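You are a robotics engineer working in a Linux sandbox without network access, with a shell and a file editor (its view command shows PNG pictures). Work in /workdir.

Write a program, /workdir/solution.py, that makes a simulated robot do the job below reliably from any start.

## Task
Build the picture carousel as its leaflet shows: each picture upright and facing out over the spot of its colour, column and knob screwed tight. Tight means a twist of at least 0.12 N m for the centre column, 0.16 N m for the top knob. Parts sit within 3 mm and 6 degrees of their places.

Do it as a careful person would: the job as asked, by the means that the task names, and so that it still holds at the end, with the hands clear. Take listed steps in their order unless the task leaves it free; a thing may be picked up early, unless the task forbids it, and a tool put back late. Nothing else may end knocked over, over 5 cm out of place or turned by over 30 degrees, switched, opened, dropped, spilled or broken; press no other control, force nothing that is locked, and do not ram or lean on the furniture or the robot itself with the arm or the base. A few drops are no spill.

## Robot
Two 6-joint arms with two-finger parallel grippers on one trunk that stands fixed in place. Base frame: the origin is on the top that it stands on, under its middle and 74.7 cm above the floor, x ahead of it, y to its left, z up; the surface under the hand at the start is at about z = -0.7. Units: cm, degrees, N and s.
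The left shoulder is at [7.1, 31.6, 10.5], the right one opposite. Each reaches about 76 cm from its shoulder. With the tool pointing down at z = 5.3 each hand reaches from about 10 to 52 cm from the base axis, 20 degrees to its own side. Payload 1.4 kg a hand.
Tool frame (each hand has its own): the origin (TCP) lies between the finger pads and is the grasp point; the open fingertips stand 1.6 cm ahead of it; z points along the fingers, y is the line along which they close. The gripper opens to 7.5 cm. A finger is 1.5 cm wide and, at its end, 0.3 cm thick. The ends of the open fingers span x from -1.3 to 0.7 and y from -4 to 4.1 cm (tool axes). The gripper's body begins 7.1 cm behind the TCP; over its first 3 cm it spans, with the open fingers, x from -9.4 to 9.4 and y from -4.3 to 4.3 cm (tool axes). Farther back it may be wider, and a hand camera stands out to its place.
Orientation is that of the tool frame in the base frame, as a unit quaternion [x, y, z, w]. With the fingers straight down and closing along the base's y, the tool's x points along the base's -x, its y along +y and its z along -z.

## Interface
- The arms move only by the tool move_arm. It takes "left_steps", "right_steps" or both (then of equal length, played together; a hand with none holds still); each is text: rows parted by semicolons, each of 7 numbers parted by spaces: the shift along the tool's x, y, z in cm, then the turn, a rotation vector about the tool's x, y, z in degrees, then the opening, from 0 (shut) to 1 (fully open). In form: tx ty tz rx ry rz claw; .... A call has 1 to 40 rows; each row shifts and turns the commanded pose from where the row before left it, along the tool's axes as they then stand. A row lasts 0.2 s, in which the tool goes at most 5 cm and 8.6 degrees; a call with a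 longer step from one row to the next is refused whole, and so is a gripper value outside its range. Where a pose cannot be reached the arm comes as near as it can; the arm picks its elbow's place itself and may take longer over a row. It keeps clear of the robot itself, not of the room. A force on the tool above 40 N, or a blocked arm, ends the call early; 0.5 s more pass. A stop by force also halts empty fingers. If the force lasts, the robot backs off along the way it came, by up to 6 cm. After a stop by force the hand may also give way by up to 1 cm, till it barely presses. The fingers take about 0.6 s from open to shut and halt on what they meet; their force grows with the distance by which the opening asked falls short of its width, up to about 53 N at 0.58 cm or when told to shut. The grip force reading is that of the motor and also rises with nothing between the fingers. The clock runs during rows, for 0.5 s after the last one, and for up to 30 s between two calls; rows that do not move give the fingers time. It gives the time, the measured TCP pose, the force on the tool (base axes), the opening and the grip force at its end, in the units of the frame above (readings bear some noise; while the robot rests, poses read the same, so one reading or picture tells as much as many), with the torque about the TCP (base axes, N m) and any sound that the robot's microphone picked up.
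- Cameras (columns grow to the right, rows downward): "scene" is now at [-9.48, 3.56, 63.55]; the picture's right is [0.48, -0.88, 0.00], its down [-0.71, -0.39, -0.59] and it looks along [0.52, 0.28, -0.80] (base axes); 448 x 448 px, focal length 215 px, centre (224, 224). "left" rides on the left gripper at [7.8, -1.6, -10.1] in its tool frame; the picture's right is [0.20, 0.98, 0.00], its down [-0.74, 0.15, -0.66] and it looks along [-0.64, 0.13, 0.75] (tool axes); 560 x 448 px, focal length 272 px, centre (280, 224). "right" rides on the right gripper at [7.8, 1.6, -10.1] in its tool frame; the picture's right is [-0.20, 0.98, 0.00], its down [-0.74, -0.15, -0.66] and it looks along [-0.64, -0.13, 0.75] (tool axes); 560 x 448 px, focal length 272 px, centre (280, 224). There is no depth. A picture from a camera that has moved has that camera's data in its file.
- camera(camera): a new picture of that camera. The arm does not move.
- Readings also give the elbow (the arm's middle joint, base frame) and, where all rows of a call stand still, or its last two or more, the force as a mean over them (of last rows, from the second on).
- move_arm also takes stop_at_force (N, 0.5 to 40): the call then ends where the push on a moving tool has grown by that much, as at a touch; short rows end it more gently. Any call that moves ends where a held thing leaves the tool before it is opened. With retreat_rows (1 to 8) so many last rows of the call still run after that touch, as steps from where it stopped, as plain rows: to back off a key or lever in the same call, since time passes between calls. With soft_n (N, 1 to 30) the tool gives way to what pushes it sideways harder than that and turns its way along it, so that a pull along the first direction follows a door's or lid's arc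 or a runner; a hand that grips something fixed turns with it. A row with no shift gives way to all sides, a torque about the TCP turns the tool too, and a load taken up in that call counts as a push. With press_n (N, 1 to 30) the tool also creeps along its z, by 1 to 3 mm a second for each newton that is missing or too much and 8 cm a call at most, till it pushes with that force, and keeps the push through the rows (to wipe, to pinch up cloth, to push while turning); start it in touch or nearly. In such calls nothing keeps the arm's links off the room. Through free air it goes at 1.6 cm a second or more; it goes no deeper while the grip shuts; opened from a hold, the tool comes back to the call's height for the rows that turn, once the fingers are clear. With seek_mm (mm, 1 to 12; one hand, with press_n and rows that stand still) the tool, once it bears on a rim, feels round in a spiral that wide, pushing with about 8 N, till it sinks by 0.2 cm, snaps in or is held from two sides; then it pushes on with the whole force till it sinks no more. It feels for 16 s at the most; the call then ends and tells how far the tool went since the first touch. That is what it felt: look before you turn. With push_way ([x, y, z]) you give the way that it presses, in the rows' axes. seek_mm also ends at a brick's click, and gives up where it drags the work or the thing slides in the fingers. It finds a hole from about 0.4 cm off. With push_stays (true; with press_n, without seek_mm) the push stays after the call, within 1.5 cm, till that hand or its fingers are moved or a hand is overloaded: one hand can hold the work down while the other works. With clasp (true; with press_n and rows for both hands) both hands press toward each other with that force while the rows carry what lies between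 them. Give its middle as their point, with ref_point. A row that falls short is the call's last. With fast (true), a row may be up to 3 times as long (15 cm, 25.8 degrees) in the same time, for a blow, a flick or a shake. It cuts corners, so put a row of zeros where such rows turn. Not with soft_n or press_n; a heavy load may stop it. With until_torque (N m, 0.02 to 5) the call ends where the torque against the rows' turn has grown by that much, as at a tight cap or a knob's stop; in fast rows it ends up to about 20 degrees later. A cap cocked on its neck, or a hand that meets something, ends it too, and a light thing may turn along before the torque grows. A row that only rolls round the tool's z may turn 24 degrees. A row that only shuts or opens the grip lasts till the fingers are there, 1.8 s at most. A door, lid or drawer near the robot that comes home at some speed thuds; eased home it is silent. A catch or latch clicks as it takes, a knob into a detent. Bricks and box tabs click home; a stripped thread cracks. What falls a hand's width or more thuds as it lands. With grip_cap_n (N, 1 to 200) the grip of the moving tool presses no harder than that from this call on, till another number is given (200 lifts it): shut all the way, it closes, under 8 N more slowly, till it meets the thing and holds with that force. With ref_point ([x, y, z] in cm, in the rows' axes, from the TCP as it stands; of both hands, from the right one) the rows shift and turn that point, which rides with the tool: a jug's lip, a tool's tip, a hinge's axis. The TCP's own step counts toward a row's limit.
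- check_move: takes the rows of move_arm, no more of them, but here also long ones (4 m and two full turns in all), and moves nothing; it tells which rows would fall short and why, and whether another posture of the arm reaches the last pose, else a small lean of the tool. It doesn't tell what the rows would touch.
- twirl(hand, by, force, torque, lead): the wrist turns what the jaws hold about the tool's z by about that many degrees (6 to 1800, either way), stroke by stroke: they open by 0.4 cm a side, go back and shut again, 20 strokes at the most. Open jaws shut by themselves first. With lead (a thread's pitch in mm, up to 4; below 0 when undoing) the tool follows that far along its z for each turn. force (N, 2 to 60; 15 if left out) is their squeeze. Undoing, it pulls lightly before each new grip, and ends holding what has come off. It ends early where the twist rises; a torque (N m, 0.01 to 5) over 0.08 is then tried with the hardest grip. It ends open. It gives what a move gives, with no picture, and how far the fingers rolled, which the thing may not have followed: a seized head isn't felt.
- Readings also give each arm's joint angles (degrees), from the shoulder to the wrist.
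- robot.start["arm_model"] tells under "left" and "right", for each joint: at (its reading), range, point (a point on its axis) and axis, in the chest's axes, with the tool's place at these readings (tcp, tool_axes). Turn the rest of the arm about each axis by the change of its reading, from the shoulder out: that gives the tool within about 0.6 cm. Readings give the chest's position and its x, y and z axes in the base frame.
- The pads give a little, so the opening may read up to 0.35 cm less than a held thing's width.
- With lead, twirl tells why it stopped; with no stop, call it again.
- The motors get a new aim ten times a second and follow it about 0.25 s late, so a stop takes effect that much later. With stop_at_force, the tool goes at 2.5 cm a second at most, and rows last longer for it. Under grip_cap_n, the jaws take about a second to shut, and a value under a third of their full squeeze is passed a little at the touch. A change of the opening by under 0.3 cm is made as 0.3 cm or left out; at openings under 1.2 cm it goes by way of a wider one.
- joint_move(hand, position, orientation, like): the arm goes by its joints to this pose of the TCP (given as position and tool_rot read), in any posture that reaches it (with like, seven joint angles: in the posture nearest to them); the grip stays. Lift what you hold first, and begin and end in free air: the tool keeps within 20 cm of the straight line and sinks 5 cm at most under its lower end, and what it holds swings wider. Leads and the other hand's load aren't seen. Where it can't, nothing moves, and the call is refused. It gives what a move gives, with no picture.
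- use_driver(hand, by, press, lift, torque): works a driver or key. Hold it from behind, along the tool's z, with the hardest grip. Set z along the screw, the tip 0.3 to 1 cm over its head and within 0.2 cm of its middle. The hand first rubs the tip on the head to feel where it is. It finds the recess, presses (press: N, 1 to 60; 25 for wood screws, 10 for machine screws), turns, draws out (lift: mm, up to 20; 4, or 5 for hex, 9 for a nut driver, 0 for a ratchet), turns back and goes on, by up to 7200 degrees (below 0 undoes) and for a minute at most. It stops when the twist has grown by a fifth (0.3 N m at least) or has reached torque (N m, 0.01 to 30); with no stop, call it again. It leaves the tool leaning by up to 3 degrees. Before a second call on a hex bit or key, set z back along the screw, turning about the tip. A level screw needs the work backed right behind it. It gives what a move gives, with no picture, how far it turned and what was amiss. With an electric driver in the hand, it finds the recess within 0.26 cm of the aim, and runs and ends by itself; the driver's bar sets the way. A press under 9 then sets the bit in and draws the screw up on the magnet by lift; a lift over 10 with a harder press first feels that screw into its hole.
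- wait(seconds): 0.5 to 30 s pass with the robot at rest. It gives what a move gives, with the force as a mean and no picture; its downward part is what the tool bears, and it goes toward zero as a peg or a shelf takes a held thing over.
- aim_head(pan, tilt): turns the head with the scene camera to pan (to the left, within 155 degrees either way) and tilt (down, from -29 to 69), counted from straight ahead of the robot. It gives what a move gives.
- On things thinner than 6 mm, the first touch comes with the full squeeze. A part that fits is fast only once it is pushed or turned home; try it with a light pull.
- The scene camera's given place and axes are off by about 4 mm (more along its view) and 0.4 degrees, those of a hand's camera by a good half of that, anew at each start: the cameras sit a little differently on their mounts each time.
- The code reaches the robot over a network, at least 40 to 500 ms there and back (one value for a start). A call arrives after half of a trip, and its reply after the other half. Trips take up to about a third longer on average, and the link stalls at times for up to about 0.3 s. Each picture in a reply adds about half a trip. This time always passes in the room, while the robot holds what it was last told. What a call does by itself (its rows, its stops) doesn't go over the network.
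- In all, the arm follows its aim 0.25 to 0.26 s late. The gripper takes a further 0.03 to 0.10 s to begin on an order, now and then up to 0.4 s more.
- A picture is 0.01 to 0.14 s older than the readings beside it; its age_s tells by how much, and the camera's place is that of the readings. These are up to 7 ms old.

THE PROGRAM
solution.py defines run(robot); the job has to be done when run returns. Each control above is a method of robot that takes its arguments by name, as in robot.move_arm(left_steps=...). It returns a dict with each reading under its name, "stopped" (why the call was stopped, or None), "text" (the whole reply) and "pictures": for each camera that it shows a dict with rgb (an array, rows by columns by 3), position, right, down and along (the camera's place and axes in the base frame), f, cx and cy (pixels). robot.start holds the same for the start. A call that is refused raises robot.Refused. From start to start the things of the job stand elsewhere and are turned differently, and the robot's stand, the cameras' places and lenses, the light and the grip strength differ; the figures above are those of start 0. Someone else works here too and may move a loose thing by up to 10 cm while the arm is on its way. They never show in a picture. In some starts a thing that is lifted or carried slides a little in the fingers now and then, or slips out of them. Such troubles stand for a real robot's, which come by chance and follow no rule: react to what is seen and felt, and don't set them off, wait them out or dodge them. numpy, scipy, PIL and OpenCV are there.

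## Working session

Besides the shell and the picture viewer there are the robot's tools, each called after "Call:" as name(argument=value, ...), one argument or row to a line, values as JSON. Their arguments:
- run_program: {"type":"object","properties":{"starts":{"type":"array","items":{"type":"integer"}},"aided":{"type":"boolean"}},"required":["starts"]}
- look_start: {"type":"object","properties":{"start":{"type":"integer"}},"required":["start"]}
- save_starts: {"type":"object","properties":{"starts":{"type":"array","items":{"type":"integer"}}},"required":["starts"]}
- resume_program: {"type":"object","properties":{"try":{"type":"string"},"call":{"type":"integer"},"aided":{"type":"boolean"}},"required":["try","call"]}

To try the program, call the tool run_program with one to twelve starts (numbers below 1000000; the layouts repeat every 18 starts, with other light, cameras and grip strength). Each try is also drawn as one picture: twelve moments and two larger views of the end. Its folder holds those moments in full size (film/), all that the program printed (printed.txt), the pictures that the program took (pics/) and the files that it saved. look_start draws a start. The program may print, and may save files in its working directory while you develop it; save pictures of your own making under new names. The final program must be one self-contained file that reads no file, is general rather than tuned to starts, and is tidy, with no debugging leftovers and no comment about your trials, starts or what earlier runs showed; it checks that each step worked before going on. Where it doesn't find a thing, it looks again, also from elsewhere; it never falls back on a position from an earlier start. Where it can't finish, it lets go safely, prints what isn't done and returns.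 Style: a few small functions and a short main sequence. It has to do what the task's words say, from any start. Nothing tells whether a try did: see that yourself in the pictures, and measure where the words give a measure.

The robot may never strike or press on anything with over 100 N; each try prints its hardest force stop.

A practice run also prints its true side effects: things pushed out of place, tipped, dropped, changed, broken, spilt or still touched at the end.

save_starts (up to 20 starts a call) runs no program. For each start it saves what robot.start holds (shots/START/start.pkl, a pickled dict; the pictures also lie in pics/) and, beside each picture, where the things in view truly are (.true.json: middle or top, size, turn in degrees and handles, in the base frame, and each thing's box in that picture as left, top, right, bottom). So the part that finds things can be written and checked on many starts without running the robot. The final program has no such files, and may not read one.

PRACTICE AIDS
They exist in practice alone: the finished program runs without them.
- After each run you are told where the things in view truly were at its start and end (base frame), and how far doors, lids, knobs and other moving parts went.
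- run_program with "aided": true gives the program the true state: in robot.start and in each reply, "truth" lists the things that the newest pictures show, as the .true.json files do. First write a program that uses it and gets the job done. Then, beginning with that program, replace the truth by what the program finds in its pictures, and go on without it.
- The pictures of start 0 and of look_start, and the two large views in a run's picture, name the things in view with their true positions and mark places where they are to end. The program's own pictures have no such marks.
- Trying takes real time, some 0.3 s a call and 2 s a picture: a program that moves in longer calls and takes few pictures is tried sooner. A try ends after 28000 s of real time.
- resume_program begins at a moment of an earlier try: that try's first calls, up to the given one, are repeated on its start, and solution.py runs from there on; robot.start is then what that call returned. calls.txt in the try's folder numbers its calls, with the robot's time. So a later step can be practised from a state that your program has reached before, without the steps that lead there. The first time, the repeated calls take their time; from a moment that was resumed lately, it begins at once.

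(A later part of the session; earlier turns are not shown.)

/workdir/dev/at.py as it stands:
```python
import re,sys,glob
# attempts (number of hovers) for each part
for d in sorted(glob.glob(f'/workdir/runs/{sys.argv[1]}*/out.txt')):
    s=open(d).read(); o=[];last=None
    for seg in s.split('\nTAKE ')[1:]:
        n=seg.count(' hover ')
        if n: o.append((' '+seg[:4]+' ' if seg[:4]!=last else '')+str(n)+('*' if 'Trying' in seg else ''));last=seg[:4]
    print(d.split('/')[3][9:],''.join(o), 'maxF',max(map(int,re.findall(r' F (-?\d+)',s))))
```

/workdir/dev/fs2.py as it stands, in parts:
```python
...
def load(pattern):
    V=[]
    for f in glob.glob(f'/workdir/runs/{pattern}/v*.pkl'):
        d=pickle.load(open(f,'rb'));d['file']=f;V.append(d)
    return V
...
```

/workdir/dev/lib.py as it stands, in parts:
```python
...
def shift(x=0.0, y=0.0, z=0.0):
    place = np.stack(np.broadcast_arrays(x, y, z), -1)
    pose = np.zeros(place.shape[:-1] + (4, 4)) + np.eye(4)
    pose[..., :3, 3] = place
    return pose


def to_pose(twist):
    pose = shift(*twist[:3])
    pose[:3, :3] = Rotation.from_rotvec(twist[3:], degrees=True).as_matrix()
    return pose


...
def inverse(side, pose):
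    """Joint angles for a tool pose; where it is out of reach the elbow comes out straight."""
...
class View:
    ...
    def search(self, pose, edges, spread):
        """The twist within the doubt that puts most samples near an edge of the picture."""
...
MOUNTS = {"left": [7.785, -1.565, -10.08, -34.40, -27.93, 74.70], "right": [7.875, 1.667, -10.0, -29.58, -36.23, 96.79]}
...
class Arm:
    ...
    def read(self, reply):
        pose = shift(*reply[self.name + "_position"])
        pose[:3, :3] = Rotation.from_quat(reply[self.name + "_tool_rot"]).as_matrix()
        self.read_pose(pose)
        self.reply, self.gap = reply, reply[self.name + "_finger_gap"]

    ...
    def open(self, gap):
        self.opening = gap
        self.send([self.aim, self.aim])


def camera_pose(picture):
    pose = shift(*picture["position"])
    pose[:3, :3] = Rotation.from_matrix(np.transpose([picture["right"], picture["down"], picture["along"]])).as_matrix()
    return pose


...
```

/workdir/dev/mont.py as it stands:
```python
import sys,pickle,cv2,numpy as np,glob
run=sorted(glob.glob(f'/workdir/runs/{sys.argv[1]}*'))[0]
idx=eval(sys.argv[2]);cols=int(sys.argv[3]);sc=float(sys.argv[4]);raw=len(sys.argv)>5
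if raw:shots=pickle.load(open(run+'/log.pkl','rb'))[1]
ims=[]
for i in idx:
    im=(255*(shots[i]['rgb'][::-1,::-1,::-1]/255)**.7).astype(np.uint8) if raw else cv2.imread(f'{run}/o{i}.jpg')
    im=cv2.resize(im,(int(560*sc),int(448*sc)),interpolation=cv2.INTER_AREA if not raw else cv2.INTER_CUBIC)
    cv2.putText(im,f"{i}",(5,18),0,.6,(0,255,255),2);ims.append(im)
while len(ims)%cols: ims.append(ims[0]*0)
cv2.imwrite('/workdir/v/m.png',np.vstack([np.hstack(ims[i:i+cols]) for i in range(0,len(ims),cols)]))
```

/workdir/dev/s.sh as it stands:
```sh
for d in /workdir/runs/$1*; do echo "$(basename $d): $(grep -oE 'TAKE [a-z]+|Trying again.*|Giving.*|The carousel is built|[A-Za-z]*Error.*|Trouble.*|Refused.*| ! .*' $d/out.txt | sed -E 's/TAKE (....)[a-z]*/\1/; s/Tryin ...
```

Call:
run_program(
  starts=[225,243,261,203,221,201,198,199,200,204,205,206],
  aided=true,
)

```text
start 225: the program ran to its end; ended at 2598 s after 1246 calls; force stops 0; side effects: none; picture: runs/041_start225/film.png
truly, at the start (base frame, cm): carousel foot middle [49.2, 28.6, 1.3], turned 44.0 degrees; nylon glide middle [49.1, 10.6, 0.8], turned 44.0 degrees; nylon glide middle [46.5, 8.1, 0.8], turned 44.0 degrees; turntable middle [36.5, 43.7, 2.1], turned 148.0 degrees; grooved post middle [68.9, 37.9, 5.6], turned -99.0 degrees; grooved post middle [65.8, 34.2, 5.6], turned -99.0 degrees; grooved post middle [75.6, 38.6, 5.6], turned -99.0 degrees; grooved post middle [72.6, 34.9, 5.6], turned -99.0 degrees; grooved post middle [69.5, 31.1, 5.6], turned -99.0 degrees; small red picture middle [30.6, 11.9, 4.6], turned -129.0 degrees; small yellow picture middle [31.4, 22.6, 4.6], turned -129.0 degrees; small green picture middle [41.0, 14.8, 4.6], turned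 -129.0 degrees; small blue picture middle [25.8, 15.8, 4.6], turned -129.0 degrees; small orange picture middle [35.4, 8.0, 4.6], turned -129.0 degrees; small purple picture middle [36.2, 18.7, 4.6], turned -129.0 degrees; carousel roof middle [65.9, 72.7, 0.8], turned 50.0 degrees
truly, at the end (base frame, cm): turntable middle [49.2, 28.6, 4.4], turned 94.0 degrees; grooved post middle [43.3, 31.5, 8.1], turned 154.0 degrees; grooved post middle [48.8, 35.2, 8.1], turned 94.0 degrees; grooved post middle [49.7, 22.1, 8.1], turned 34.0 degrees; grooved post middle [43.8, 24.9, 8.1], turned -26.0 degrees; small red picture middle [46.0, 33.3, 8.2], turned -146.0 degrees; small yellow picture middle [43.5, 28.3, 8.2], turned -86.0 degrees; small green picture middle [46.7, 23.6, 8.2], turned -26.0 degrees; carousel roof middle [49.3, 28.6, 13.6], turned -26.0 degrees; brass collar middle [49.2, 28.6, 15.0], turned 27.0 degrees; top knob middle [49.2, 28.6, 16.4], turned -72.0 degrees; oak frame leaflet middle [30.5, -39.3, 13.1], turned -129.0 degrees; short oak bar middle [18.4, -9.3, 0.8], turned -39.0 degrees; red wedge middle [30.3, -3.5, 1.4], turned -39.0 degrees; long oak bar middle [22.2, -4.6, 0.8], turned -39.0 degrees; red wedge middle [21.8, 3.5, 1.4], turned -39.0 degrees

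start 243: the program ran to its end; ended at 1144 s after 594 calls; force stops 0; side effects: pc table on the floor; pc post on the floor; pc post on the floor; picture: runs/041_start243/film.png
truly, at the start (base frame, cm): carousel foot middle [49.2, 28.6, 1.0], turned 44.0 degrees; nylon glide middle [49.1, 10.6, 0.5], turned 44.0 degrees; nylon glide middle [46.5, 8.1, 0.5], turned 44.0 degrees; turntable middle [36.5, 43.7, 1.8], turned 148.0 degrees; grooved post middle [68.9, 37.9, 5.3], turned -99.0 degrees; grooved post middle [65.8, 34.2, 5.3], turned -99.0 degrees; grooved post middle [75.6, 38.6, 5.3], turned -99.0 degrees; grooved post middle [72.6, 34.9, 5.3], turned -99.0 degrees; grooved post middle [69.5, 31.1, 5.3], turned -99.0 degrees; small red picture middle [30.6, 11.9, 4.3], turned -129.0 degrees; small yellow picture middle [31.4, 22.6, 4.3], turned -129.0 degrees; small green picture middle [41.0, 14.8, 4.3], turned -129.0 degrees; small blue picture middle [25.8, 15.8, 4.3], turned -129.0 degrees; small orange picture middle [35.4, 8.0, 4.3], turned -129.0 degrees; small purple picture middle [36.2, 18.7, 4.3], turned -129.0 degrees; carousel roof middle [65.9, 72.7, 0.5], turned 50.0 degrees
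truly, at the end (base frame, cm): carousel foot middle [49.3, 28.6, 1.0], turned 44.0 degrees; turntable middle [8.5, 64.8, -70.8], turned -159.0 degrees; grooved post middle [71.9, 41.6, 5.3], turned -99.0 degrees; grooved post middle [-13.1, 60.1, -73.5], turned 118.0 degrees; grooved post middle [75.6, 38.6, 5.3], turned -99.0 degrees; grooved post middle [72.6, 34.9, 5.3], turned -99.0 degrees; grooved post middle [69.9, 30.9, 5.3], turned -100.0 degrees; small red picture middle [30.6, 11.9, 4.3], turned -129.0 degrees; small yellow picture middle [31.4, 22.6, 4.3], turned -129.0 degrees; small green picture middle [41.0, 14.8, 4.3], turned -129.0 degrees; small blue picture middle [25.8, 15.8, 4.3], turned -129.0 degrees; small orange picture middle [35.4, 8.0, 4.3], turned -129.0 degrees; small purple picture middle [36.2, 18.7, 4.3], turned -129.0 degrees; carousel roof middle [65.9, 72.7, 0.5], turned 50.0 degrees; top knob middle [38.0, 0.1, 1.0], turned -136.0 degrees; oak frame leaflet middle [30.5, -39.3, 12.8], turned -129.0 degrees

start 261: the program ran to its end; ended at 1820 s after 1163 calls; force stops 0; side effects: none; picture: runs/041_start261/film.png
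truly, at the start (base frame, cm): carousel foot middle [49.2, 28.6, 0.9], turned 44.0 degrees; nylon glide middle [49.1, 10.6, 0.4], turned 44.0 degrees; nylon glide middle [46.5, 8.1, 0.4], turned 44.0 degrees; turntable middle [36.5, 43.7, 1.7], turned 148.0 degrees; grooved post middle [68.9, 37.9, 5.2], turned -99.0 degrees; grooved post middle [65.8, 34.2, 5.2], turned -99.0 degrees; grooved post middle [75.6, 38.6, 5.2], turned -99.0 degrees; grooved post middle [72.6, 34.9, 5.2], turned -99.0 degrees; grooved post middle [69.5, 31.1, 5.2], turned -99.0 degrees; small red picture middle [30.6, 11.9, 4.2], turned -129.0 degrees; small yellow picture middle [31.4, 22.6, 4.2], turned -129.0 degrees; small green picture middle [41.0, 14.8, 4.2], turned -129.0 degrees; small blue picture middle [25.8, 15.8, 4.2], turned -129.0 degrees; small orange picture middle [35.4, 8.0, 4.2], turned -129.0 degrees; small purple picture middle [36.2, 18.7, 4.2], turned -129.0 degrees; carousel roof middle [65.9, 72.7, 0.4], turned 50.0 degrees
truly, at the end (base frame, cm): turntable middle [49.3, 28.6, 4.0], turned -79.0 degrees; grooved post middle [43.1, 30.7, 7.7], turned -79.0 degrees; grooved post middle [55.6, 26.5, 7.7], turned -18.0 degrees; grooved post middle [50.6, 22.1, 7.7], turned -79.0 degrees; grooved post middle [70.6, 36.6, 2.0], turned -69.0 degrees; grooved post middle [54.3, 32.9, 7.7], turned 161.0 degrees; grooved post middle [44.4, 24.2, 7.7], turned -19.0 degrees; small red picture middle [30.6, 11.9, 4.2], turned -129.0 degrees; small yellow picture middle [31.4, 22.6, 4.2], turned -129.0 degrees; small green picture middle [41.0, 14.8, 4.2], turned -129.0 degrees; small blue picture middle [25.8, 15.8, 4.2], turned -129.0 degrees; small orange picture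 middle [35.4, 8.0, 4.2], turned -129.0 degrees; small purple picture middle [36.2, 18.7, 4.2], turned -129.0 degrees; carousel roof middle [65.9, 72.7, 0.4], turned 50.0 degrees; brass collar middle [41.1, 3.0, 0.3], turned 44.0 degrees; centre column middle [49.3, 28.6, 10.5], turned 25.0 degrees

start 203: the program ran to its end; ended at 1902 s after 943 calls; force stops 0; side effects: none; picture: runs/041_start203/film.png
truly, at the start (base frame, cm): carousel foot middle [25.9, -0.1, 0.8], turned 10.0 degrees; nylon glide middle [41.8, -9.7, 0.3], turned 98.0 degrees; nylon glide middle [42.3, -13.2, 0.3], turned 98.0 degrees; turntable middle [22.0, 24.7, 1.6], turned 19.0 degrees; grooved post middle [40.1, 27.0, 5.1], turned -59.0 degrees; grooved post middle [40.1, 22.2, 5.1], turned -59.0 degrees; grooved post middle [40.2, 17.4, 5.1], turned -59.0 degrees; grooved post middle [44.9, 27.0, 5.1], turned -59.0 degrees; grooved post middle [44.9, 22.2, 5.1], turned -59.0 degrees; grooved post middle [45.0, 17.4, 5.1], turned -59.0 degrees; small red picture middle [27.7, -22.4, 4.0], turned -89.0 degrees; small yellow picture middle [21.4, -13.7, 4.0], turned -89.0 degrees; small green picture middle [33.8, -13.5, 4.0], turned -89.0 degrees; small blue picture middle [21.5, -22.5, 4.0], turned -89.0 degrees; small orange picture middle [33.9, -22.3, 4.0], turned -89.0 degrees; small purple picture middle [27.6, -13.6, 4.0], turned -89.0 degrees
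truly, at the end (base frame, cm): turntable middle [25.8, 0.0, 3.8], turned 167.0 degrees; grooved post middle [19.4, 1.5, 7.5], turned 167.0 degrees; grooved post middle [24.0, 6.3, 7.5], turned 107.0 degrees; grooved post middle [21.3, -4.8, 7.5], turned 107.0 degrees; grooved post middle [30.4, 4.8, 7.5], turned 47.0 degrees; small red picture middle [20.4, -1.7, 7.7], turned -73.0 degrees; small purple picture middle [21.7, 3.9, 7.7], turned -133.0 degrees; carousel roof middle [25.9, 0.0, 13.1], turned -13.0 degrees; centre column middle [25.8, 0.0, 10.4], turned 18.0 degrees; top knob middle [25.8, 0.0, 15.9], turned -44.0 degrees

start 221: the program ran to its end; ended at 1414 s after 882 calls; force stops 0; side effects: none; picture: runs/041_start221/film.png
truly, at the start (base frame, cm): carousel foot middle [25.9, -0.1, 0.5], turned 10.0 degrees; nylon glide middle [41.8, -9.7, 0.0], turned 98.0 degrees; nylon glide middle [42.3, -13.2, 0.0], turned 98.0 degrees; turntable middle [22.0, 24.7, 1.3], turned 19.0 degrees; grooved post middle [40.1, 27.0, 4.8], turned -59.0 degrees; grooved post middle [40.1, 22.2, 4.8], turned -59.0 degrees; grooved post middle [40.2, 17.4, 4.8], turned -59.0 degrees; grooved post middle [44.9, 27.0, 4.8], turned -59.0 degrees; grooved post middle [44.9, 22.2, 4.8], turned -59.0 degrees; grooved post middle [45.0, 17.4, 4.8], turned -59.0 degrees; small red picture middle [27.7, -22.4, 3.7], turned -89.0 degrees; small yellow picture middle [21.4, -13.7, 3.7], turned -89.0 degrees; small green picture middle [33.8, -13.5, 3.7], turned -89.0 degrees; small blue picture middle [21.5, -22.5, 3.7], turned -89.0 degrees; small orange picture middle [33.9, -22.3, 3.7], turned -89.0 degrees; small purple picture middle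 [27.6, -13.6, 3.7], turned -89.0 degrees
truly, at the end (base frame, cm): turntable middle [25.9, 0.0, 3.5], turned 63.0 degrees; grooved post middle [19.3, -0.3, 7.3], turned -177.0 degrees; grooved post middle [22.3, 5.5, 7.3], turned 123.0 degrees; grooved post middle [22.9, -5.9, 7.3], turned 124.0 degrees; grooved post middle [28.9, 5.9, 7.3], turned 63.0 degrees; grooved post middle [29.5, -5.5, 7.3], turned -177.0 degrees; grooved post middle [32.5, 0.3, 7.3], turned 122.0 degrees; small yellow picture middle [20.8, 2.5, 7.4], turned -117.0 degrees; small green picture middle [21.0, -3.1, 7.4], turned -57.0 degrees; carousel roof middle [25.9, 0.0, 12.8], turned -117.0 degrees; centre column middle [25.9, 0.0, 10.1], turned -85.0 degrees; top knob middle [25.9, 0.0, 15.6], turned -94.0 degrees

start 201: the program ran to its end; ended at 1614 s after 979 calls; force stops 0; side effects: none; picture: runs/041_start201/film.png
truly, at the start (base frame, cm): carousel foot middle [18.8, 9.0, 1.2], turned -30.0 degrees; nylon glide middle [43.5, -7.7, 0.6], turned 83.0 degrees; turntable middle [30.2, 31.3, 1.9], turned -95.0 degrees; grooved post middle [43.3, 35.8, 5.5], turned -61.0 degrees; grooved post middle [43.2, 31.0, 5.5], turned -61.0 degrees; grooved post middle [43.0, 26.2, 5.5], turned -61.0 degrees; grooved post middle [48.1, 35.7, 5.5], turned -61.0 degrees; grooved post middle [48.0, 30.9, 5.5], turned -61.0 degrees; grooved post middle [47.8, 26.1, 5.5], turned -61.0 degrees; small red picture middle [29.0, -13.1, 4.4], turned -91.0 degrees; small yellow picture middle [23.0, -4.2, 4.4], turned -91.0 degrees; small green picture middle [35.4, -4.4, 4.4], turned -91.0 degrees; small blue picture middle [22.8, -12.9, 4.4], turned -91.0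 degrees; small orange picture middle [35.2, -13.2, 4.4], turned -91.0 degrees; small purple picture middle [29.2, -4.3, 4.4], turned -91.0 degrees; carousel roof middle [28.3, 53.7, 0.6], turned 168.0 degrees
truly, at the end (base frame, cm): turntable middle [18.8, 9.0, 4.2], turned 170.0 degrees; grooved post middle [25.3, 8.0, 7.9], turned -130.0 degrees; grooved post middle [14.6, 4.0, 7.9], turned -130.0 degrees; grooved post middle [16.5, 15.2, 7.9], turned -129.0 degrees; grooved post middle [12.3, 10.1, 7.9], turned 170.0 degrees; grooved post middle [23.0, 14.1, 7.9], turned 171.0 degrees; small red picture middle [13.5, 7.1, 8.1], turned -70.0 degrees; small orange picture middle [19.7, 14.7, 8.1], turned 170.0 degrees; carousel roof middle [18.7, 9.0, 13.4], turned -10.0 degrees; brass collar middle [18.7, 9.0, 14.8], turned 69.0 degrees; top knob middle [18.8, 9.1, 16.2], turned -126.0 degrees

start 198: the program ran to its end; ended at 1059 s after 370 calls; force stops 0; side effects: none; picture: runs/041_start198/film.png
truly, at the start (base frame, cm): carousel foot middle [24.4, 12.1, 0.6], turned 128.0 degrees; turntable middle [25.5, 34.0, 1.4], turned -18.0 degrees; grooved post middle [46.2, 37.8, 4.9], turned -63.0 degrees; grooved post middle [46.0, 33.0, 4.9], turned -63.0 degrees; grooved post middle [45.7, 28.2, 4.9], turned -63.0 degrees; grooved post middle [51.0, 37.5, 4.9], turned -63.0 degrees; grooved post middle [50.8, 32.7, 4.9], turned -63.0 degrees; grooved post middle [50.5, 27.9, 4.9], turned -63.0 degrees; small red picture middle [30.3, -10.6, 3.9], turned -93.0 degrees; small yellow picture middle [24.6, -1.4, 3.9], turned -93.0 degrees; small green picture middle [37.0, -2.2, 3.9], turned -93.0 degrees; small blue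 picture middle [24.1, -10.2, 3.9], turned -93.0 degrees; small orange picture middle [36.5, -10.9, 3.9], turned -93.0 degrees; small purple picture middle [30.8, -1.8, 3.9], turned -93.0 degrees; carousel roof middle [23.9, 55.6, 0.1], turned -70.0 degrees; centre column middle [49.7, 43.0, 4.3], turned -86.0 degrees
truly, at the end (base frame, cm): carousel foot middle [24.4, 12.1, 0.6], turned 128.0 degrees; nylon glide middle [21.1, 9.5, 0.9], turned 71.0 degrees; turntable middle [27.5, 19.8, 3.0], turned -49.0 degrees; grooved post middle [46.2, 37.8, 4.9], turned -63.0 degrees; grooved post middle [46.0, 33.0, 4.9], turned -63.0 degrees; grooved post middle [45.7, 28.2, 4.9], turned -63.0 degrees; grooved post middle [51.0, 37.5, 4.9], turned -63.0 degrees; grooved post middle [50.8, 32.7, 4.9], turned -63.0 degrees; grooved post middle [50.5, 27.9, 4.9], turned -63.0 degrees; small red picture middle [30.3, -10.6, 3.9], turned -93.0 degrees; small yellow picture middle [24.6, -1.4, 3.9], turned -93.0 degrees; small green picture middle [37.0, -2.2, 3.9], turned -93.0 degrees; small blue picture middle [24.1, -10.2, 3.9], turned -93.0 degrees; small orange picture middle [36.5, -10.9, 3.9], turned -93.0 degrees; small purple picture middle [30.8, -1.8, 3.9], turned -93.0 degrees; carousel roof middle [23.9, 55.6, 0.1], turned -70.0 degrees

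start 199: the program ran to its end; ended at 1486 s after 961 calls; force stops 0; side effects: none; picture: runs/041_start199/film.png
truly, at the start (base frame, cm): carousel foot middle [35.1, 10.1, 0.6], turned -65.0 degrees; nylon glide middle [44.6, -7.9, 0.1], turned 85.0 degrees; nylon glide middle [44.3, -11.5, 0.1], turned 85.0 degrees; turntable middle [30.6, 32.6, 1.4], turned -10.0 degrees; grooved post middle [47.9, 31.2, 4.9], turned -66.0 degrees; grooved post middle [47.3, 26.5, 4.9], turned -66.0 degrees; grooved post middle [46.8, 21.7, 4.9], turned -66.0 degrees; grooved post middle [52.6, 30.7, 4.9], turned -66.0 degrees; grooved post middle [52.1, 25.9, 4.9], turned -66.0 degrees; grooved post middle [51.6, 21.2, 4.9], turned -66.0 degrees; small red picture middle [29.3, -16.2, 3.9], turned -96.0 degrees; small yellow picture middle [24.2, -6.7, 3.9], turned -96.0 degrees; small green picture middle [36.5, -8.1, 3.9], turned -96.0 degrees; small blue picture middle [23.2, -15.5, 3.9], turned -96.0 degrees; small orange picture middle [35.5, -16.9, 3.9], turned -96.0 degrees; small purple picture middle [30.3, -7.4, 3.9], turned -96.0 degrees
truly, at the end (base frame, cm): turntable middle [35.2, 10.1, 3.7], turned -131.0 degrees; grooved post middle [39.5, 15.0, 7.4], turned -72.0 degrees; grooved post middle [41.6, 8.8, 7.4], turned -132.0 degrees; grooved post middle [28.7, 11.4, 7.4], turned -71.0 degrees; grooved post middle [30.8, 5.2, 7.4], turned -131.0 degrees; grooved post middle [33.1, 16.3, 7.4], turned -132.0 degrees; small blue picture middle [36.4, 15.7, 7.5], turned 169.0 degrees; small orange picture middle [30.9, 13.9, 7.5], turned -132.0 degrees; small purple picture middle [29.8, 8.4, 7.5], turned -71.0 degrees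; carousel roof middle [35.1, 10.1, 12.9], turned -131.0 degrees; brass collar middle [35.1, 10.1, 14.3], turned 83.0 degrees; top knob middle [35.2, 10.1, 15.7], turned -4.0 degrees

start 200: the program ran to its end; ended at 1513 s after 872 calls; force stops 0; side effects: none; picture: runs/041_start200/film.png
truly, at the start (base frame, cm): carousel foot middle [23.8, 17.2, 1.4], turned -122.0 degrees; turntable middle [24.8, 35.8, 2.2], turned -89.0 degrees; grooved post middle [38.7, 40.8, 5.7], turned -63.0 degrees; grooved post middle [38.5, 36.0, 5.7], turned -63.0 degrees; grooved post middle [38.2, 31.3, 5.7], turned -63.0 degrees; grooved post middle [43.5, 40.6, 5.7], turned -63.0 degrees; grooved post middle [43.3, 35.8, 5.7], turned -63.0 degrees; grooved post middle [43.0, 31.0, 5.7], turned -63.0 degrees; small red picture middle [22.8, -7.5, 4.7], turned -93.0 degrees; small yellow picture middle [17.1, 1.6, 4.7], turned -93.0 degrees; small green picture middle [29.5, 0.9, 4.7], turned -93.0 degrees; small blue picture middle [16.6, -7.1, 4.7], turned -93.0 degrees; small orange picture middle [29.0, -7.9, 4.7], turned -93.0 degrees; small purple picture middle [23.3, 1.3, 4.7], turned -93.0 degrees; carousel roof middle [27.8, 59.2, 0.9], turned -3.0 degrees; brass collar middle [39.0, -7.1, 0.8], turned 88.0 degrees
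truly, at the end (base frame, cm): turntable middle [23.8, 17.2, 4.5], turned 160.0 degrees; grooved post middle [28.8, 21.5, 8.2], turned -80.0 degrees; grooved post middle [25.0, 10.7, 8.2], turned -80.0 degrees; grooved post middle [17.6, 19.4, 8.2], turned -80.0 degrees; grooved post middle [22.6, 23.7, 8.2], turned -139.0 degrees; grooved post middle [18.8, 12.9, 8.2], turned -140.0 degrees; small red picture middle [18.2, 16.3, 8.3], turned -79.0 degrees; small yellow picture middle [21.9, 11.9, 8.3], turned -20.0 degrees; small orange picture middle [25.7, 22.6, 8.3], turned 160.0 degrees; carousel roof middle [23.8, 17.2, 13.7], turned 160.0 degrees; brass collar middle [23.8, 17.1, 15.1], turned 10.0 degrees; top knob middle [23.8, 17.2, 16.5], turned -101.0 degrees

start 204: the program ran to its end; ended at 1626 s after 1018 calls; force stops 0; side effects: none; picture: runs/041_start204/film.png
truly, at the start (base frame, cm): carousel foot middle [38.7, 10.0, 0.7], turned -147.0 degrees; nylon glide middle [43.8, -8.0, 0.2], turned 85.0 degrees; nylon glide middle [43.5, -11.6, 0.2], turned 85.0 degrees; nylon glide middle [43.2, -15.2, 0.2], turned 85.0 degrees; turntable middle [22.9, 31.0, 1.5], turned -166.0 degrees; grooved post middle [45.3, 31.8, 5.0], turned -65.0 degrees; grooved post middle [44.9, 27.0, 5.0], turned -65.0 degrees; grooved post middle [44.5, 22.2, 5.0], turned -65.0 degrees; grooved post middle [50.1, 31.4, 5.0], turned -65.0 degrees; grooved post middle [49.7, 26.6, 5.0], turned -65.0 degrees; grooved post middle [49.3, 21.8, 5.0], turned -65.0 degrees; small red picture middle [28.2, -16.2, 4.0], turned -95.0 degrees; small yellow picture middle [22.8, -6.9, 4.0], turned -95.0 degrees; small green picture middle [35.1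, -7.9, 4.0], turned -95.0 degrees; small blue picture middle [22.0, -15.7, 4.0], turned -95.0 degrees; small orange picture middle [34.4, -16.7, 4.0], turned -95.0 degrees
truly, at the end (base frame, cm): turntable middle [38.7, 10.0, 3.8], turned 167.0 degrees; grooved post middle [32.3, 11.6, 7.5], turned 46.0 degrees; grooved post middle [36.8, 16.4, 7.5], turned -13.0 degrees; grooved post middle [43.2, 14.8, 7.5], turned 47.0 degrees; grooved post middle [45.1, 8.5, 7.5], turned -13.0 degrees; grooved post middle [34.2, 5.2, 7.5], turned 106.0 degrees; small red picture middle [33.3, 8.5, 7.6], turned -73.0 degrees; small orange picture middle [40.0, 15.6, 7.6], turned 166.0 degrees; small purple picture middle [34.6, 14.0, 7.6], turned -133.0 degrees; carousel roof middle [38.7, 10.0, 13.0], turned -14.0 degrees; brass collar middle [38.7, 10.0, 14.4], turned 20.0 degrees; top knob middle [38.7, 10.0, 15.8], turned -40.0 degrees

start 205: the program ran to its end; ended at 1716 s after 969 calls; force stops 0; side effects: none; picture: runs/041_start205/film.png
truly, at the start (base frame, cm): carousel foot middle [23.2, -2.4, 1.3], turned 8.0 degrees; nylon glide middle [41.3, -10.5, 0.8], turned 81.0 degrees; nylon glide middle [40.7, -14.0, 0.8], turned 81.0 degrees; nylon glide middle [40.1, -17.6, 0.8], turned 81.0 degrees; turntable middle [24.8, 19.0, 2.1], turned 146.0 degrees; grooved post middle [44.7, 20.0, 5.6], turned -67.0 degrees; grooved post middle [44.2, 15.2, 5.6], turned -67.0 degrees; grooved post middle [43.6, 10.4, 5.6], turned -67.0 degrees; grooved post middle [49.5, 19.4, 5.6], turned -67.0 degrees; grooved post middle [49.0, 14.6, 5.6], turned -67.0 degrees; grooved post middle [48.4, 9.9, 5.6], turned -67.0 degrees; small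 red picture middle [26.1, -27.4, 4.5], turned -97.0 degrees; small yellow picture middle [20.9, -17.9, 4.5], turned -97.0 degrees; small green picture middle [33.2, -19.4, 4.5], turned -97.0 degrees; small blue picture middle [19.9, -26.7, 4.5], turned -97.0 degrees; small orange picture middle [32.2, -28.1, 4.5], turned -97.0 degrees
truly, at the end (base frame, cm): turntable middle [23.2, -2.4, 4.4], turned 153.0 degrees; grooved post middle [22.8, 4.2, 8.1], turned 93.0 degrees; grooved post middle [28.7, 1.2, 8.1], turned 33.0 degrees; grooved post middle [17.3, 0.6, 8.1], turned 33.0 degrees; grooved post middle [29.1, -5.4, 8.1], turned -27.0 degrees; grooved post middle [17.7, -6.0, 8.1], turned 93.0 degrees; small red picture middle [17.5, -2.8, 8.2], turned -87.0 degrees; small orange picture middle [25.7, 2.7, 8.2], turned 153.0 degrees; small purple picture middle [20.2, 2.4, 8.2], turned -147.0 degrees; carousel roof middle [23.2, -2.4, 13.6], turned -87.0 degrees; centre column middle [23.2, -2.4, 10.9], turned -71.0 degrees; top knob middle [23.2, -2.4, 16.4], turned -61.0 degrees

start 206: the program ran to its end; ended at 1830 s after 971 calls; force stops 0; side effects: none; picture: runs/041_start206/film.png
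truly, at the start (base frame, cm): carousel foot middle [23.1, 11.8, 1.3], turned 70.0 degrees; nylon glide middle [37.7, -11.0, 0.8], turned 82.0 degrees; turntable middle [26.2, 34.6, 2.1], turned -80.0 degrees; grooved post middle [40.8, 34.9, 5.6], turned -65.0 degrees; grooved post middle [40.4, 30.2, 5.6], turned -65.0 degrees; grooved post middle [40.0, 25.4, 5.6], turned -65.0 degrees; grooved post middle [45.6, 34.5, 5.6], turned -65.0 degrees; grooved post middle [45.2, 29.7, 5.6], turned -65.0 degrees; grooved post middle [44.7, 25.0, 5.6], turned -65.0 degrees; small red picture middle [23.6, -13.0, 4.5], turned -95.0 degrees; small yellow picture middle [18.1, -3.7, 4.5], turned -95.0 degrees; small green picture middle [30.5, -4.7, 4.5], turned -95.0 degrees; small blue picture middle [17.4, -12.5, 4.5], turned -95.0 degrees; small orange picture middle [29.7, -13.5, 4.5], turned -95.0 degrees; small purple picture middle [24.3, -4.2, 4.5], turned -95.0 degrees; carousel roof middle [25.8, 59.2, 0.7], turned -65.0 degrees
truly, at the end (base frame, cm): turntable middle [23.1, 11.8, 4.4], turned -124.0 degrees; grooved post middle [29.7, 11.3, 8.1], turned -4.0 degrees; grooved post middle [20.2, 17.7, 8.1], turned -5.0 degrees; grooved post middle [26.8, 17.2, 8.1], turned 56.0 degrees; grooved post middle [19.4, 6.3, 8.1], turned -4.0 degrees; grooved post middle [16.5, 12.2, 8.1], turned 56.0 degrees; small blue picture middle [23.6, 17.4, 8.2], turned 176.0 degrees; small orange picture middle [18.4, 14.9, 8.2], turned -124.0 degrees; small purple picture middle [18.0, 9.3, 8.2], turned -64.0 degrees; carousel roof middle [23.1, 11.8, 13.6], turned 176.0 degrees; brass collar middle [23.1, 11.8, 14.9], turned 120.0 degrees; top knob middle [23.1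, 11.8, 16.4], turned -45.0 degrees
```

```bash
cd /workdir; sh dev/s.sh 041 | sed -E 's/colu pict/cP/g' | cut -c1-420; awk '/TAKE turn/{f=1} f' runs/041_start198/out.txt | cut -c1-260 | head -32
```

```text
041_start198: 3 glid turn ! move_arm stopped in row 9 (left hand): the held thing left the tool; the commanded pose is now the measured turn ~ turntable is not where it was. turn ~ turntable is not where it was. turn ~ turntable is not where it was. turn Giving up, since the turntable is not where it was. Not done: turntable, column, posts, pictures, roof, collar 
041_start199: 3 glid turn 2 colu 6 post cP cP cP cP cP cP roof coll knob ~ knob has slipped. 2 knob The carousel is built 
041_start200: 3 glid turn colu 6 post cP cP cP cP cP cP roof coll knob The carousel is built 
041_start201: 3 glid turn 2 colu 6 post cP cP cP cP cP cP roof coll 2 knob The carousel is built 
041_start203: 3 glid turn 2 colu 6 post 2 colu 2 pict 2 colu 2 pict 2 cP cP roof ! move_arm stopped in row 5 (left hand): the held thing left the tool; the commanded pose is now the measured roof coll knob The carousel is built 
041_start204: 3 glid turn colu 5 post ~ post has slipped. 2 post 2 cP cP cP cP cP cP roof coll 2 knob The carousel is built 
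041_start205: 3 glid turn colu 6 post 2 cP cP cP cP cP cP roof coll knob The carousel is built 
041_start206: 3 glid turn 2 colu 6 post cP cP cP cP cP cP roof coll 2 knob The carousel is built 
041_start221: 3 glid turn 2 colu 6 post colu 2 pict 2 colu 2 pict 2 cP cP roof coll knob The carousel is built 
041_start225: 3 glid turn 4 colu post colu 2 post 2 colu post 2 colu post colu post cP cP cP cP cP 2 cP roof coll knob The carousel is built 
041_start243: 3 glid turn 4 colu post colu 2 post ~ turntable is not where it was. ! move_arm heard: thud, thud, thud 3 ~ turntable is not where it was. Giving up, since the post is out of reach. Not done: posts, pictures, roof, collar, knob. 
041_start261: 3 glid turn 4 colu post colu 2 post 2 colu post 2 colu post colu post 4 ~ post does not go in. post Giving up, since the post rack is not where it was. Not done: posts, pictures, roof, collar, knob. 
TAKE turntable t=238.4 call=126 left pitch 5 [-10, -9, 135, 47, 93, -5]
  #42 turntable 0.82 (-.2 -.2 -.1 -.3 .6 -.0) m3.4 m0.5
  #43 turntable 0.80  m0.9
  #44 turntable 0.75  pad 2.56 (-.12 .14) gap 2.7
  #45 turntable 0.74 
   ! move_arm stopped in row 9 (left hand): the held thing left the tool; the commanded pose is now the measured oneTrying again, since the left arm was stopped.

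  #46 picture rack 0.70 , turntable 0.44 (-6.3 6.5 -.3 -.0 -.0 16.3), roof 0.72 , post rack 0.63 , foot 0.78 (.1 -.0 -.2 .0 .0 -.4), tray 0.76 
  #47 turntable 0.35 NO 
  #48 turntable 0.33 NO 
  #49 turntable 0.37 NO 
  #50 turntable 0.26 NO 
  #51 turntable 0.31 NO 
  #52 turntable 0.22 NO 
  #58 turntable 0.40 NO 
  #65 turntable 0.42 NO 
  #66 turntable 0.22 NO 
  #67 turntable 0.44 NO 
TAKE turntable t=447.5 call=193 left pitch 10 [28, -4, 130, 42, 93, -1]
  #68 turntable 0.23 NO Trying again, since the turntable is not where it was.

  #69 picture rack 0.71 , turntable 0.44 (-.0 -.3 .1 .0 -.0 .8), roof 0.73 , post rack 0.63 , foot 0.78 (.1 .1 -.3 .0 .0 -.0), tray 0.77 
  #70 turntable 0.34 NO 
  #71 turntable 0.33 NO 
  #72 turntable 0.37 NO 
  #73 turntable 0.29 NO 
  #74 turntable 0.28 NO 
  #75 turntable 0.30 NO 
  #84 turntable 0.31 NO 
  #88 turntable 0.34 NO 
  #89 turntable 0.25 NO 
  #90 turntable 0.50 NO 
```

```bash
cd /workdir; grep -m1 -B11 "Trying again" runs/041_start243/out.txt | cut -c1-300; echo; grep -m1 -B5 -A5 "Trying again" runs/041_start204/out.txt | cut -c1-250; echo; grep -m1 -B4 -A4 "Trying again" runs/041_start199/out.txt | cut -c1-200;  echo; grep -m1 -B2 -A4 "Trying again" runs/041_start203/out.txt | cut -c1-200
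```

```text
  #111 turntable 0.61 , post 0.78  ERR (-.01 -.02 .05) z 3.75 tilt 4 0 m5.1 m1.5 m1.7 m0.2 m1.2
  #112 turntable 0.58 , post 0.78  ERR (-.01 .00 .06) z 2.25 tilt 2 0 m1.7 m1.6 m0.7
  #113 turntable 0.58 , post 0.77  ERR (-.02 -.02 .07) z 2.35 tilt 2 0 m0.4
   hover (.02 .15 .67) (1 -0 0) F 1 MOVED turntable (-.1 .0 .2) -2 tilt 4 dip (-.06 .37 -.15) (-0 1 0) F 5 (-.06 .37 -.15) (-.06 .37 -.15) MOVED turntable (.2 .0 -.2) 0 tilt 0
  #114 turntable 0.64 , post 0.78  ERR (-.00 -.00 .10) z 2.55 tilt 2 0 m3.5 m2.4 m1.7 m1.4 m0.8
  #115 turntable 0.58 , post 0.77  ERR (-.05 .03 .01) z 2.65 tilt 2 0 m0.9
   hover (.01 .25 .91) (1 -0 0) F 1 dip (-.17 .26 -.09) (-0 1 0) F 2 (-.17 .26 -.09) (-.17 .26 -.09) TOUCH (-.17 .26 .00) MOVED turntable (-.2 .0 .2) 0 tilt 4 (.03 .14 -.04) (-.10 .08 -.01) (.21 .31 -.06) (.03 .03 -.09) MOVED turntable (.2 .0 -.2) 0 tilt 1 (.61 .91 .12) feel (.61 .91 .12) (1 -0 -0) 
  #116 turntable 0.58 , post 0.75  ERR (-.03 -.04 .08) z 2.95 tilt 4 0 m9.9 m1.5 m1.4 m2.1 m0.7
  #117 turntable 0.59 , post 0.73  ERR (-.04 -.02 .09) z 2.65 tilt 3 0 m0.5
   hover (.11 .18 .99) (2 -1 -0) F 0 dip (-.13 .00 -.15) (-0 0 -0) F 5 (-.13 .00 -.15) (-.13 .00 -.15) (-.13 -.07 -.22) (-.44 -.05 -.30) MOVED turntable (-.2 .0 .2) -3 tilt 4 (-.26 -.03 -.39) MOVED turntable (.0 .0 -.1) 4 tilt 2 (.01 -.32 -.57) feel (.01 -.32 -.57) (-0 0 -0) F 2 (.01 -.32 -.57)
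  #118 post 0.76  (.01 -.17 -.40) SEEN -0.40
  #119 turntable 0.31 NO Trying again, since the turntable is not where it was.

  #107 turntable 0.54 , post 0.58  ERR (-.03 -.01 .06) z 4.25 tilt 5 0
  #108 turntable 0.55 , post 0.59  ERR (-.03 -.01 .05) z 4.25 tilt 5 0 m2.1 m0.6
  #109 turntable 0.57 , post 0.60  ERR (-.01 -.06 .05) z 2.45 tilt 2 0 m0.8
   hover (.14 .09 .75) (0 -2 0) F -1 dip (-.05 -.02 -.85) (0 1 0) F 2 (-.05 -.02 -.85) (-.05 -.02 -.85)
  #110 post 0.71 (6.2 3.0 -.3 16.2 -35.1 23.4) (5.26 3.76 .69) SEEN 0.69
  #111 turntable 0.55 , post 0.28 NO Trying again, since the post has slipped.

  #112 post rack 0.76 , post 0.30 NO  PUTBACK
  #113 picture rack 0.77 (-.1 -.0 .2 -.0 -.0 .1), turntable 0.58 (-.2 -.1 .2 .0 .1 -.2), roof 0.69 (-.1 -.2 .3 .0 -.0 -.4), post rack 0.69 , tray 0.75 (-.9 .6 1.1 .1 -.0 -.5)
TAKE post t=664.6 call=411 left pitch 10 [11, 37, 63, 69, 84, -24]
  #114 post rack 0.66 , post 0.60  m5.9 m1.7 m1.1 m0.5

  #222 tray 0.78 , knob 0.67  m1.8 m0.3
  #223 tray 0.76 , knob 0.66  m0.4
  #224 tray 0.71 , knob 0.60  pad 1.23 (-.05 -.06) gap 2.52
  #225 knob 0.53 
  #226 picture rack 0.90 , knob 0.38 NO Trying again, since the knob has slipped.
 PUTBACK
  #227 picture rack 0.71 (-.2 .0 .4 .0 -.1 -.3), turntable 0.55 (-.3 -.0 .0 -.1 .1 -.6), post rack 0.87 , tray 0.87 (-.3 .1 .2 .0 -.0 -.4)
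TAKE knob t=1240.3 call=810 right pitch 10 [16, 27, 95, 47, 89, -6]
  #228 tray 0.70 , knob 0.67  m5.6 m1.0 m0.3

  #215 roof 0.78  pad 1.41 (-.02 -.09) gap 2.52
  #216 roof 0.78 
   ! move_arm stopped in row 5 (left hand): the held thing left the tool; the commanded pose is now the measured oneTrying again, since the left arm was stopped.

  #217 picture rack 0.70 (-.1 -.0 .5 -.1 -.1 -.6), turntable 0.55 (.1 -.2 -.0 -.1 .1 -1.9), roof 0.69 (-3.9 10.2 .5 .1 -.0 12.4), post rack 0.73 (-1.1 -.4 1.2 -.1 .0 .0), tray 0.83 
  #218 roof 0.84 
TAKE roof t=1562.7 call=773 left pitch 15 [-28, 22, 102, 44, 83, -18]
```

```bash
cd /workdir; python3 dev/at.py 041; python3 - <<'E'
import re,glob,numpy as np
for r in ('040_start207','041_start225','041_start243','041_start261'):
    for seg in open(f'/workdir/runs/{r}/out.txt').read().split('\nTAKE ')[1:]:
        if seg.startswith('post'):
            H=list(re.finditer(r'ERR \(([^)]*)\) z \S+ tilt (\d+)[^\n]*\n\s+hover \(([^)]*)\) \(([^)]*)\) F [-0-9]+[^\n]*?dip \(([^)]*)\) \(([^)]*)\)',seg))
            if H:
                E=np.array([h[1].split() for h in H],float);D=np.array([h[5].split() for h in H],float)
                print(r[-3:],re.search(r'pitch \d+',seg)[0],re.search(r'pad \S+',seg)[0],len(H),'ERR',np.median(E,0),'tilt',np.median([int(h[2]) for h in H]),'dip',np.median(D,0))
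E
```

```text
198  glid 111 maxF 4
199  glid 111 turn 1 colu 2 post 111111 pict 111111 roof 1 coll 1 knob 11 maxF 9
200  glid 111 turn 1 colu 2 post 111111 pict 122111 roof 1 coll 1 knob 1 maxF 7
201  glid 111 turn 1 colu 2 post 111111 pict 121112 roof 1 coll 3 knob 11 maxF 9
203  glid 111 turn 1 colu 2 post 121111 pict 211111 roof 1 coll 1 knob 1 maxF 9
204  glid 111 turn 1 colu 2 post 11111*11 pict 211133 roof 1 coll 1 knob 11 maxF 8
205  glid 111 turn 1 colu 2 post 111512 pict 112113 roof 1 coll 2 knob 1 maxF 8
206  glid 111 turn 1 colu 2 post 111111 pict 121111 roof 1 coll 1 knob 11 maxF 12
221  glid 111 turn 1 colu 2 post 111111 pict 111111 roof 1 coll 2 knob 1 maxF 8
225  glid 111 turn 1 colu 12 post 112211 pict 111131 roof 1 coll 1 knob 1 maxF 8
243  glid 111 turn 1 colu 12 post 114* maxF 8
261  glid 111 turn 1 colu 12 post 1215229* maxF 10
207 pitch 40 pad 7.57 1 ERR [-0.1  -0.09  0.  ] tilt 1.0 dip [-0.02 -0.13 -0.95]
207 pitch 45 pad 8.64 2 ERR [-0.115 -0.065  0.09 ] tilt 1.5 dip [ 0.065  0.21  -0.24 ]
207 pitch 45 pad 7.73 3 ERR [-0.02  0.04  0.07] tilt 2.0 dip [-0.04  0.03 -0.18]
207 pitch 55 pad 8.89 4 ERR [-0.03  0.01  0.07] tilt 3.0 dip [-0.04   0.305 -0.015]
207 pitch 55 pad 8.51 3 ERR [-0.07  0.06  0.06] tilt 3.0 dip [-0.06  0.25 -0.02]
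207 pitch 60 pad 5.08 7 ERR [-0.21 -0.01  0.01] tilt 3.0 dip [ 0.01  0.31 -0.01]
225 pitch 40 pad 8.8 1 ERR [-0.02 -0.06 -0.02] tilt 1.0 dip [ 0.04 -0.03 -0.8 ]
225 pitch 45 pad 8.99 1 ERR [-0.09 -0.1  -0.03] tilt 1.0 dip [-0.08 -0.11 -1.01]
225 pitch 45 pad 8.42 2 ERR [-0.125  0.015  0.095] tilt 2.5 dip [-0.08  0.09 -0.15]
225 pitch 55 pad 8.24 2 ERR [ 0.045 -0.04  -0.005] tilt 1.0 dip [-0.04  -0.045 -0.59 ]
225 pitch 55 pad 8.85 1 ERR [-0.06  0.05  0.  ] tilt 2.0 dip [ 0.09 -0.14 -0.98]
225 pitch 65 pad 8.2 1 ERR [-0.06  0.01 -0.02] tilt 1.0 dip [ 0.06 -0.03 -0.92]
243 pitch 40 pad 8.54 1 ERR [-0.09 -0.08  0.02] tilt 1.0 dip [-0.02 -0.08 -1.06]
243 pitch 45 pad 8.56 1 ERR [-0.23  0.01 -0.02] tilt 1.0 dip [-0.11  0.01 -0.97]
243 pitch 45 pad 8.51 3 ERR [-0.04 -0.02  0.07] tilt 2.0 dip [-0.13  0.26 -0.15]
261 pitch 40 pad 8.82 1 ERR [-0.03 -0.08  0.01] tilt 1.0 dip [-0.09 -0.06 -1.07]
261 pitch 45 pad 8.62 2 ERR [-0.135 -0.075  0.005] tilt 1.5 dip [ 0.035  0.265 -0.28 ]
261 pitch 45 pad 8.82 1 ERR [-0.02  0.05  0.09] tilt 1.0 dip [-0.03  0.   -0.94]
261 pitch 55 pad 8.82 5 ERR [-0.06 -0.02  0.01] tilt 3.0 dip [ 0.02  0.21 -0.08]
261 pitch 55 pad 8.52 2 ERR [-0.015  0.05   0.05 ] tilt 2.0 dip [ 0.005 -0.03  -0.165]
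261 pitch 60 pad 8.48 28 ERR [-0.065  0.075  0.08 ] tilt 5.0 dip [-0.21  0.21 -0.01]
```

```bash
cd /workdir; awk '/TAKE post.*pitch 60/{f=1} f' runs/041_start261/out.txt | sed -E 's/turntable/tt/g; s/  ERR \([^)]*\) z/ z/' | cut -c1-230 | head -24; awk '/TAKE post.*pitch 60/{f=1} f' runs/041_start261/out.txt | grep -oE 'hover \([^)]*\) \([^)]*\)|dip \([^)]*\) \([^)]*\)' | paste - - | sed -n '5,28p' | sed 's/hover//; s/dip//' | paste - -
```

```text
TAKE post t=1049.1 call=668 left pitch 60 [-10, 66, 29, 25, 75, -11]
  #164 post rack 0.78 , post 0.82  m2.3 m1.0 m0.6
  #165 post rack 0.78 , post 0.78  m1.2
  #166 post rack 0.77 , post 0.78  pad 8.48 (.01 -.25) gap 1.86
  #167 post 0.78 
  #168 tt 0.57 , post 0.57 (.0 -.3 -.2 -3.3 -.3 -1.0) ERR (-.15 -.06 .07) z 3.95 tilt 2 0
  #169 tt 0.58 , post 0.58 z 3.95 tilt 2 0 m5.7 m0.6 m2.7 m0.7
  #170 tt 0.59 , post 0.58 z 2.55 tilt 3 0 m0.9
   hover (.08 .25 .85) (2 -0 -0) F -1 dip (-.06 .50 .01) (1 0 0) F 3 (-.06 .50 .01) (-.06 .50 .01) TOUCH (-.06 .50 .00)
  #171 tt 0.59 (.1 -.1 -.0 -.0 .0 -2.1), post 0.58 z 3.15 tilt 5 0 m3.3 m1.1 m1.7 m1.6 m0.7
  #172 tt 0.60 , post 0.58 z 2.75 tilt 4 0 m0.7
   hover (-.00 .15 1.09) (1 0 -0) F -1 dip (-.04 .18 .02) (0 1 0) F 3 (-.04 .18 .02) (-.04 .18 .02) TOUCH (-.04 .18 .00) (.09 .19 .03) (-.10 .05 .02) (.12 .27 -.01) (-.06 -.09 -.05) (.13 .61 .00) (.01 .05 -.02) MOVED tt (.1 -.1 .0
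  #173 tt 0.61 , post 0.60 z 3.45 tilt 6 0 m5.4 m2.0 m0.4
  #174 tt 0.61 , post 0.59 z 2.65 tilt 4 0 m2.2 m2.3 m1.9 m1.0 m0.4
  #175 tt 0.61 , post 0.57 z 2.75 tilt 5 0 m0.2
   hover (.05 .17 1.09) (2 -0 -0) F 0 dip (-.20 .27 .00) (1 0 1) F 4 (-.20 .27 .00) (-.20 .27 .00) TOUCH (-.20 .27 .00) (.11 .20 .02) (-.08 .08 -.02) (.09 .23 .01) (-.12 -.15 -.01) (.01 .47 .03) (.11 -.15 -.02) feel (-.03 .60 .04)
  #176 tt 0.60 (-.0 -.0 -.0 .1 .2 -3.7), post 0.63 z 3.35 tilt 6 0 m5.0 m1.9 m1.6 m1.0 m1.1
  #177 tt 0.62 , post 0.59 z 2.45 tilt 3 0 m1.9 m0.7
  #178 tt 0.61 , post 0.56 z 2.55 tilt 4 0 m0.9
   hover (-.01 .05 .88) (1 0 -0) F -1 MOVED tt (.0 .0 .0) -4 tilt 0 dip (-.00 .29 .02) (0 0 0) F 2 (-.00 .29 .02) (-.00 .29 .02) TOUCH (-.00 .29 .00) (.09 .19 .03) (-.08 -.06 .01) (.08 .13 -.03) (-.21 -.13 -.02) (.04 .46 -.01) (.0
  #179 tt 0.62 (-.1 -.1 -.0 .1 -.0 -1.5), post 0.53 z 3.25 tilt 6 0 m4.9 m1.2 m3.9 m1.2 m1.1
  #180 tt 0.61 , post 0.59 z 2.45 tilt 4 0 m0.6
   hover (.02 .07 .76) (1 0 0) F 1 dip (-.04 .19 -.00) (0 0 1) F 3 (-.04 .19 -.00) (-.04 .19 -.00) TOUCH (-.04 .19 -.00) (.05 .22 .03) (-.15 -.03 .01) (.15 .31 -.00) (-.09 -.08 -.04) (.20 .36 .00) (.07 -.11 -.03) MOVED tt (.0 .0 .
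  #181 tt 0.63 (-.1 -.0 -.0 .0 .0 -2.3), post 0.59 z 3.25 tilt 6 0 m5.1 m0.5
 (.02 .07 .76) (1 0 0)	 (-.04 .19 -.00) (0 0 1)	 (-.08 .20 1.18) (2 1 0)	 (-.38 .37 .02) (0 1 1)
 (-.04 .10 .82) (1 0 0)	 (-.29 .25 .01) (0 1 1)	 (-.04 .22 .97) (1 1 -0)	 (-.35 .30 .00) (0 1 1)
 (-.02 .27 1.70) (3 1 0)	 (-.18 .39 .07) (1 1 0)	 (-.17 .19 1.03) (2 1 -0)	 (-.58 .41 .06) (1 1 1)
 (-.13 .15 .97) (1 1 0)	 (-.65 .38 .05) (1 1 1)	 (-.03 .18 1.37) (2 2 -0)	 (-.21 .21 -.03) (0 1 -0)
 (-.06 .14 .79) (1 1 -0)	 (.02 .28 .01) (1 0 -0)	 (-.02 .03 .92) (1 1 0)	 (-.09 .21 -.01) (0 0 0)
 (-.12 .08 1.20) (1 1 -1)	 (-.22 .44 .29) (0 0 -1)	 (-.08 .10 .99) (1 2 -0)	 (-.23 .18 -.02) (0 1 0)
 (-.16 .11 1.35) (2 3 0)	 (-.15 .10 -.05) (1 1 0)	 (-.08 .16 1.19) (1 1 -1)	 (-.33 .25 -.05) (0 0 -0)
 (-.20 .07 1.37) (1 2 0)	 (-.08 .02 -.06) (-0 0 0)	 (-.25 .12 1.51) (1 3 0)	 (-.16 .03 -.03) (0 1 0)
 (-.33 .09 1.39) (1 3 0)	 (-.23 .00 -.09) (0 1 1)	 (-.19 -.03 1.24) (1 2 0)	 (.05 .14 -.01) (-0 0 -0)
 (-.14 .06 1.09) (1 2 0)	 (-.34 .11 -.07) (0 1 0)	 (-.23 .02 1.56) (1 3 0)	 (-.30 .04 -.05) (-0 1 0)
 (-.01 .02 .70) (1 1 1)	 (-.10 -.01 -.09) (0 0 1)	 (-.13 .09 .99) (1 1 -0)	 (-.48 .26 -.08) (1 1 0)
 (-.08 .06 .71) (-0 1 1)	 (-.22 .13 -.07) (-0 0 1)	 (-.07 .00 .61) (0 1 1)	 (-.21 .12 -.17) (0 0 1)
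```

```bash
cd /workdir; n=$(awk '/TAKE post.*pitch 60/{f=1} f&&/hover/{print p; exit} {p=$1}' runs/041_start261/out.txt | tr -d '#'); python3 dev/mont.py 041_start261 "[$n]" 1 1.5; cd dev; python3 - $n <<'E'
from lib import *
import glob,json
F=sorted([f for f in glob.glob('../runs/041_start261/pics/*.json') if 'true' not in f and '/000' not in f],key=lambda f:int(f.split('/')[-1].split('_')[0]))
n=int(sys.argv[1])
for i in range(n-2,n+8,2):
    d=json.load(open(F[i]));T=camera_pose(d)@inv(to_pose(MOUNTS['left']));print(i,inverse(1,shift(-6,-30)@T),T[:3,3])
E
```

```text
168 [  6.34 -22.65 139.68  -0.97 107.36   9.22] [41.83 30.34 14.86]
170 [  8.11 -20.52 142.67  -6.84 110.96   8.97] [42.16 30.21 13.43]
172 [  7.07 -21.23 143.    -7.36 108.73   7.11] [42.19 30.38 13.7 ]
174 [  6.31 -21.42 143.61  -8.22 107.85   7.05] [42.18 30.61 13.61]
176 [  5.16 -21.5  144.23 -11.58 106.12   5.57] [42.74 30.9  14.3 ]
```

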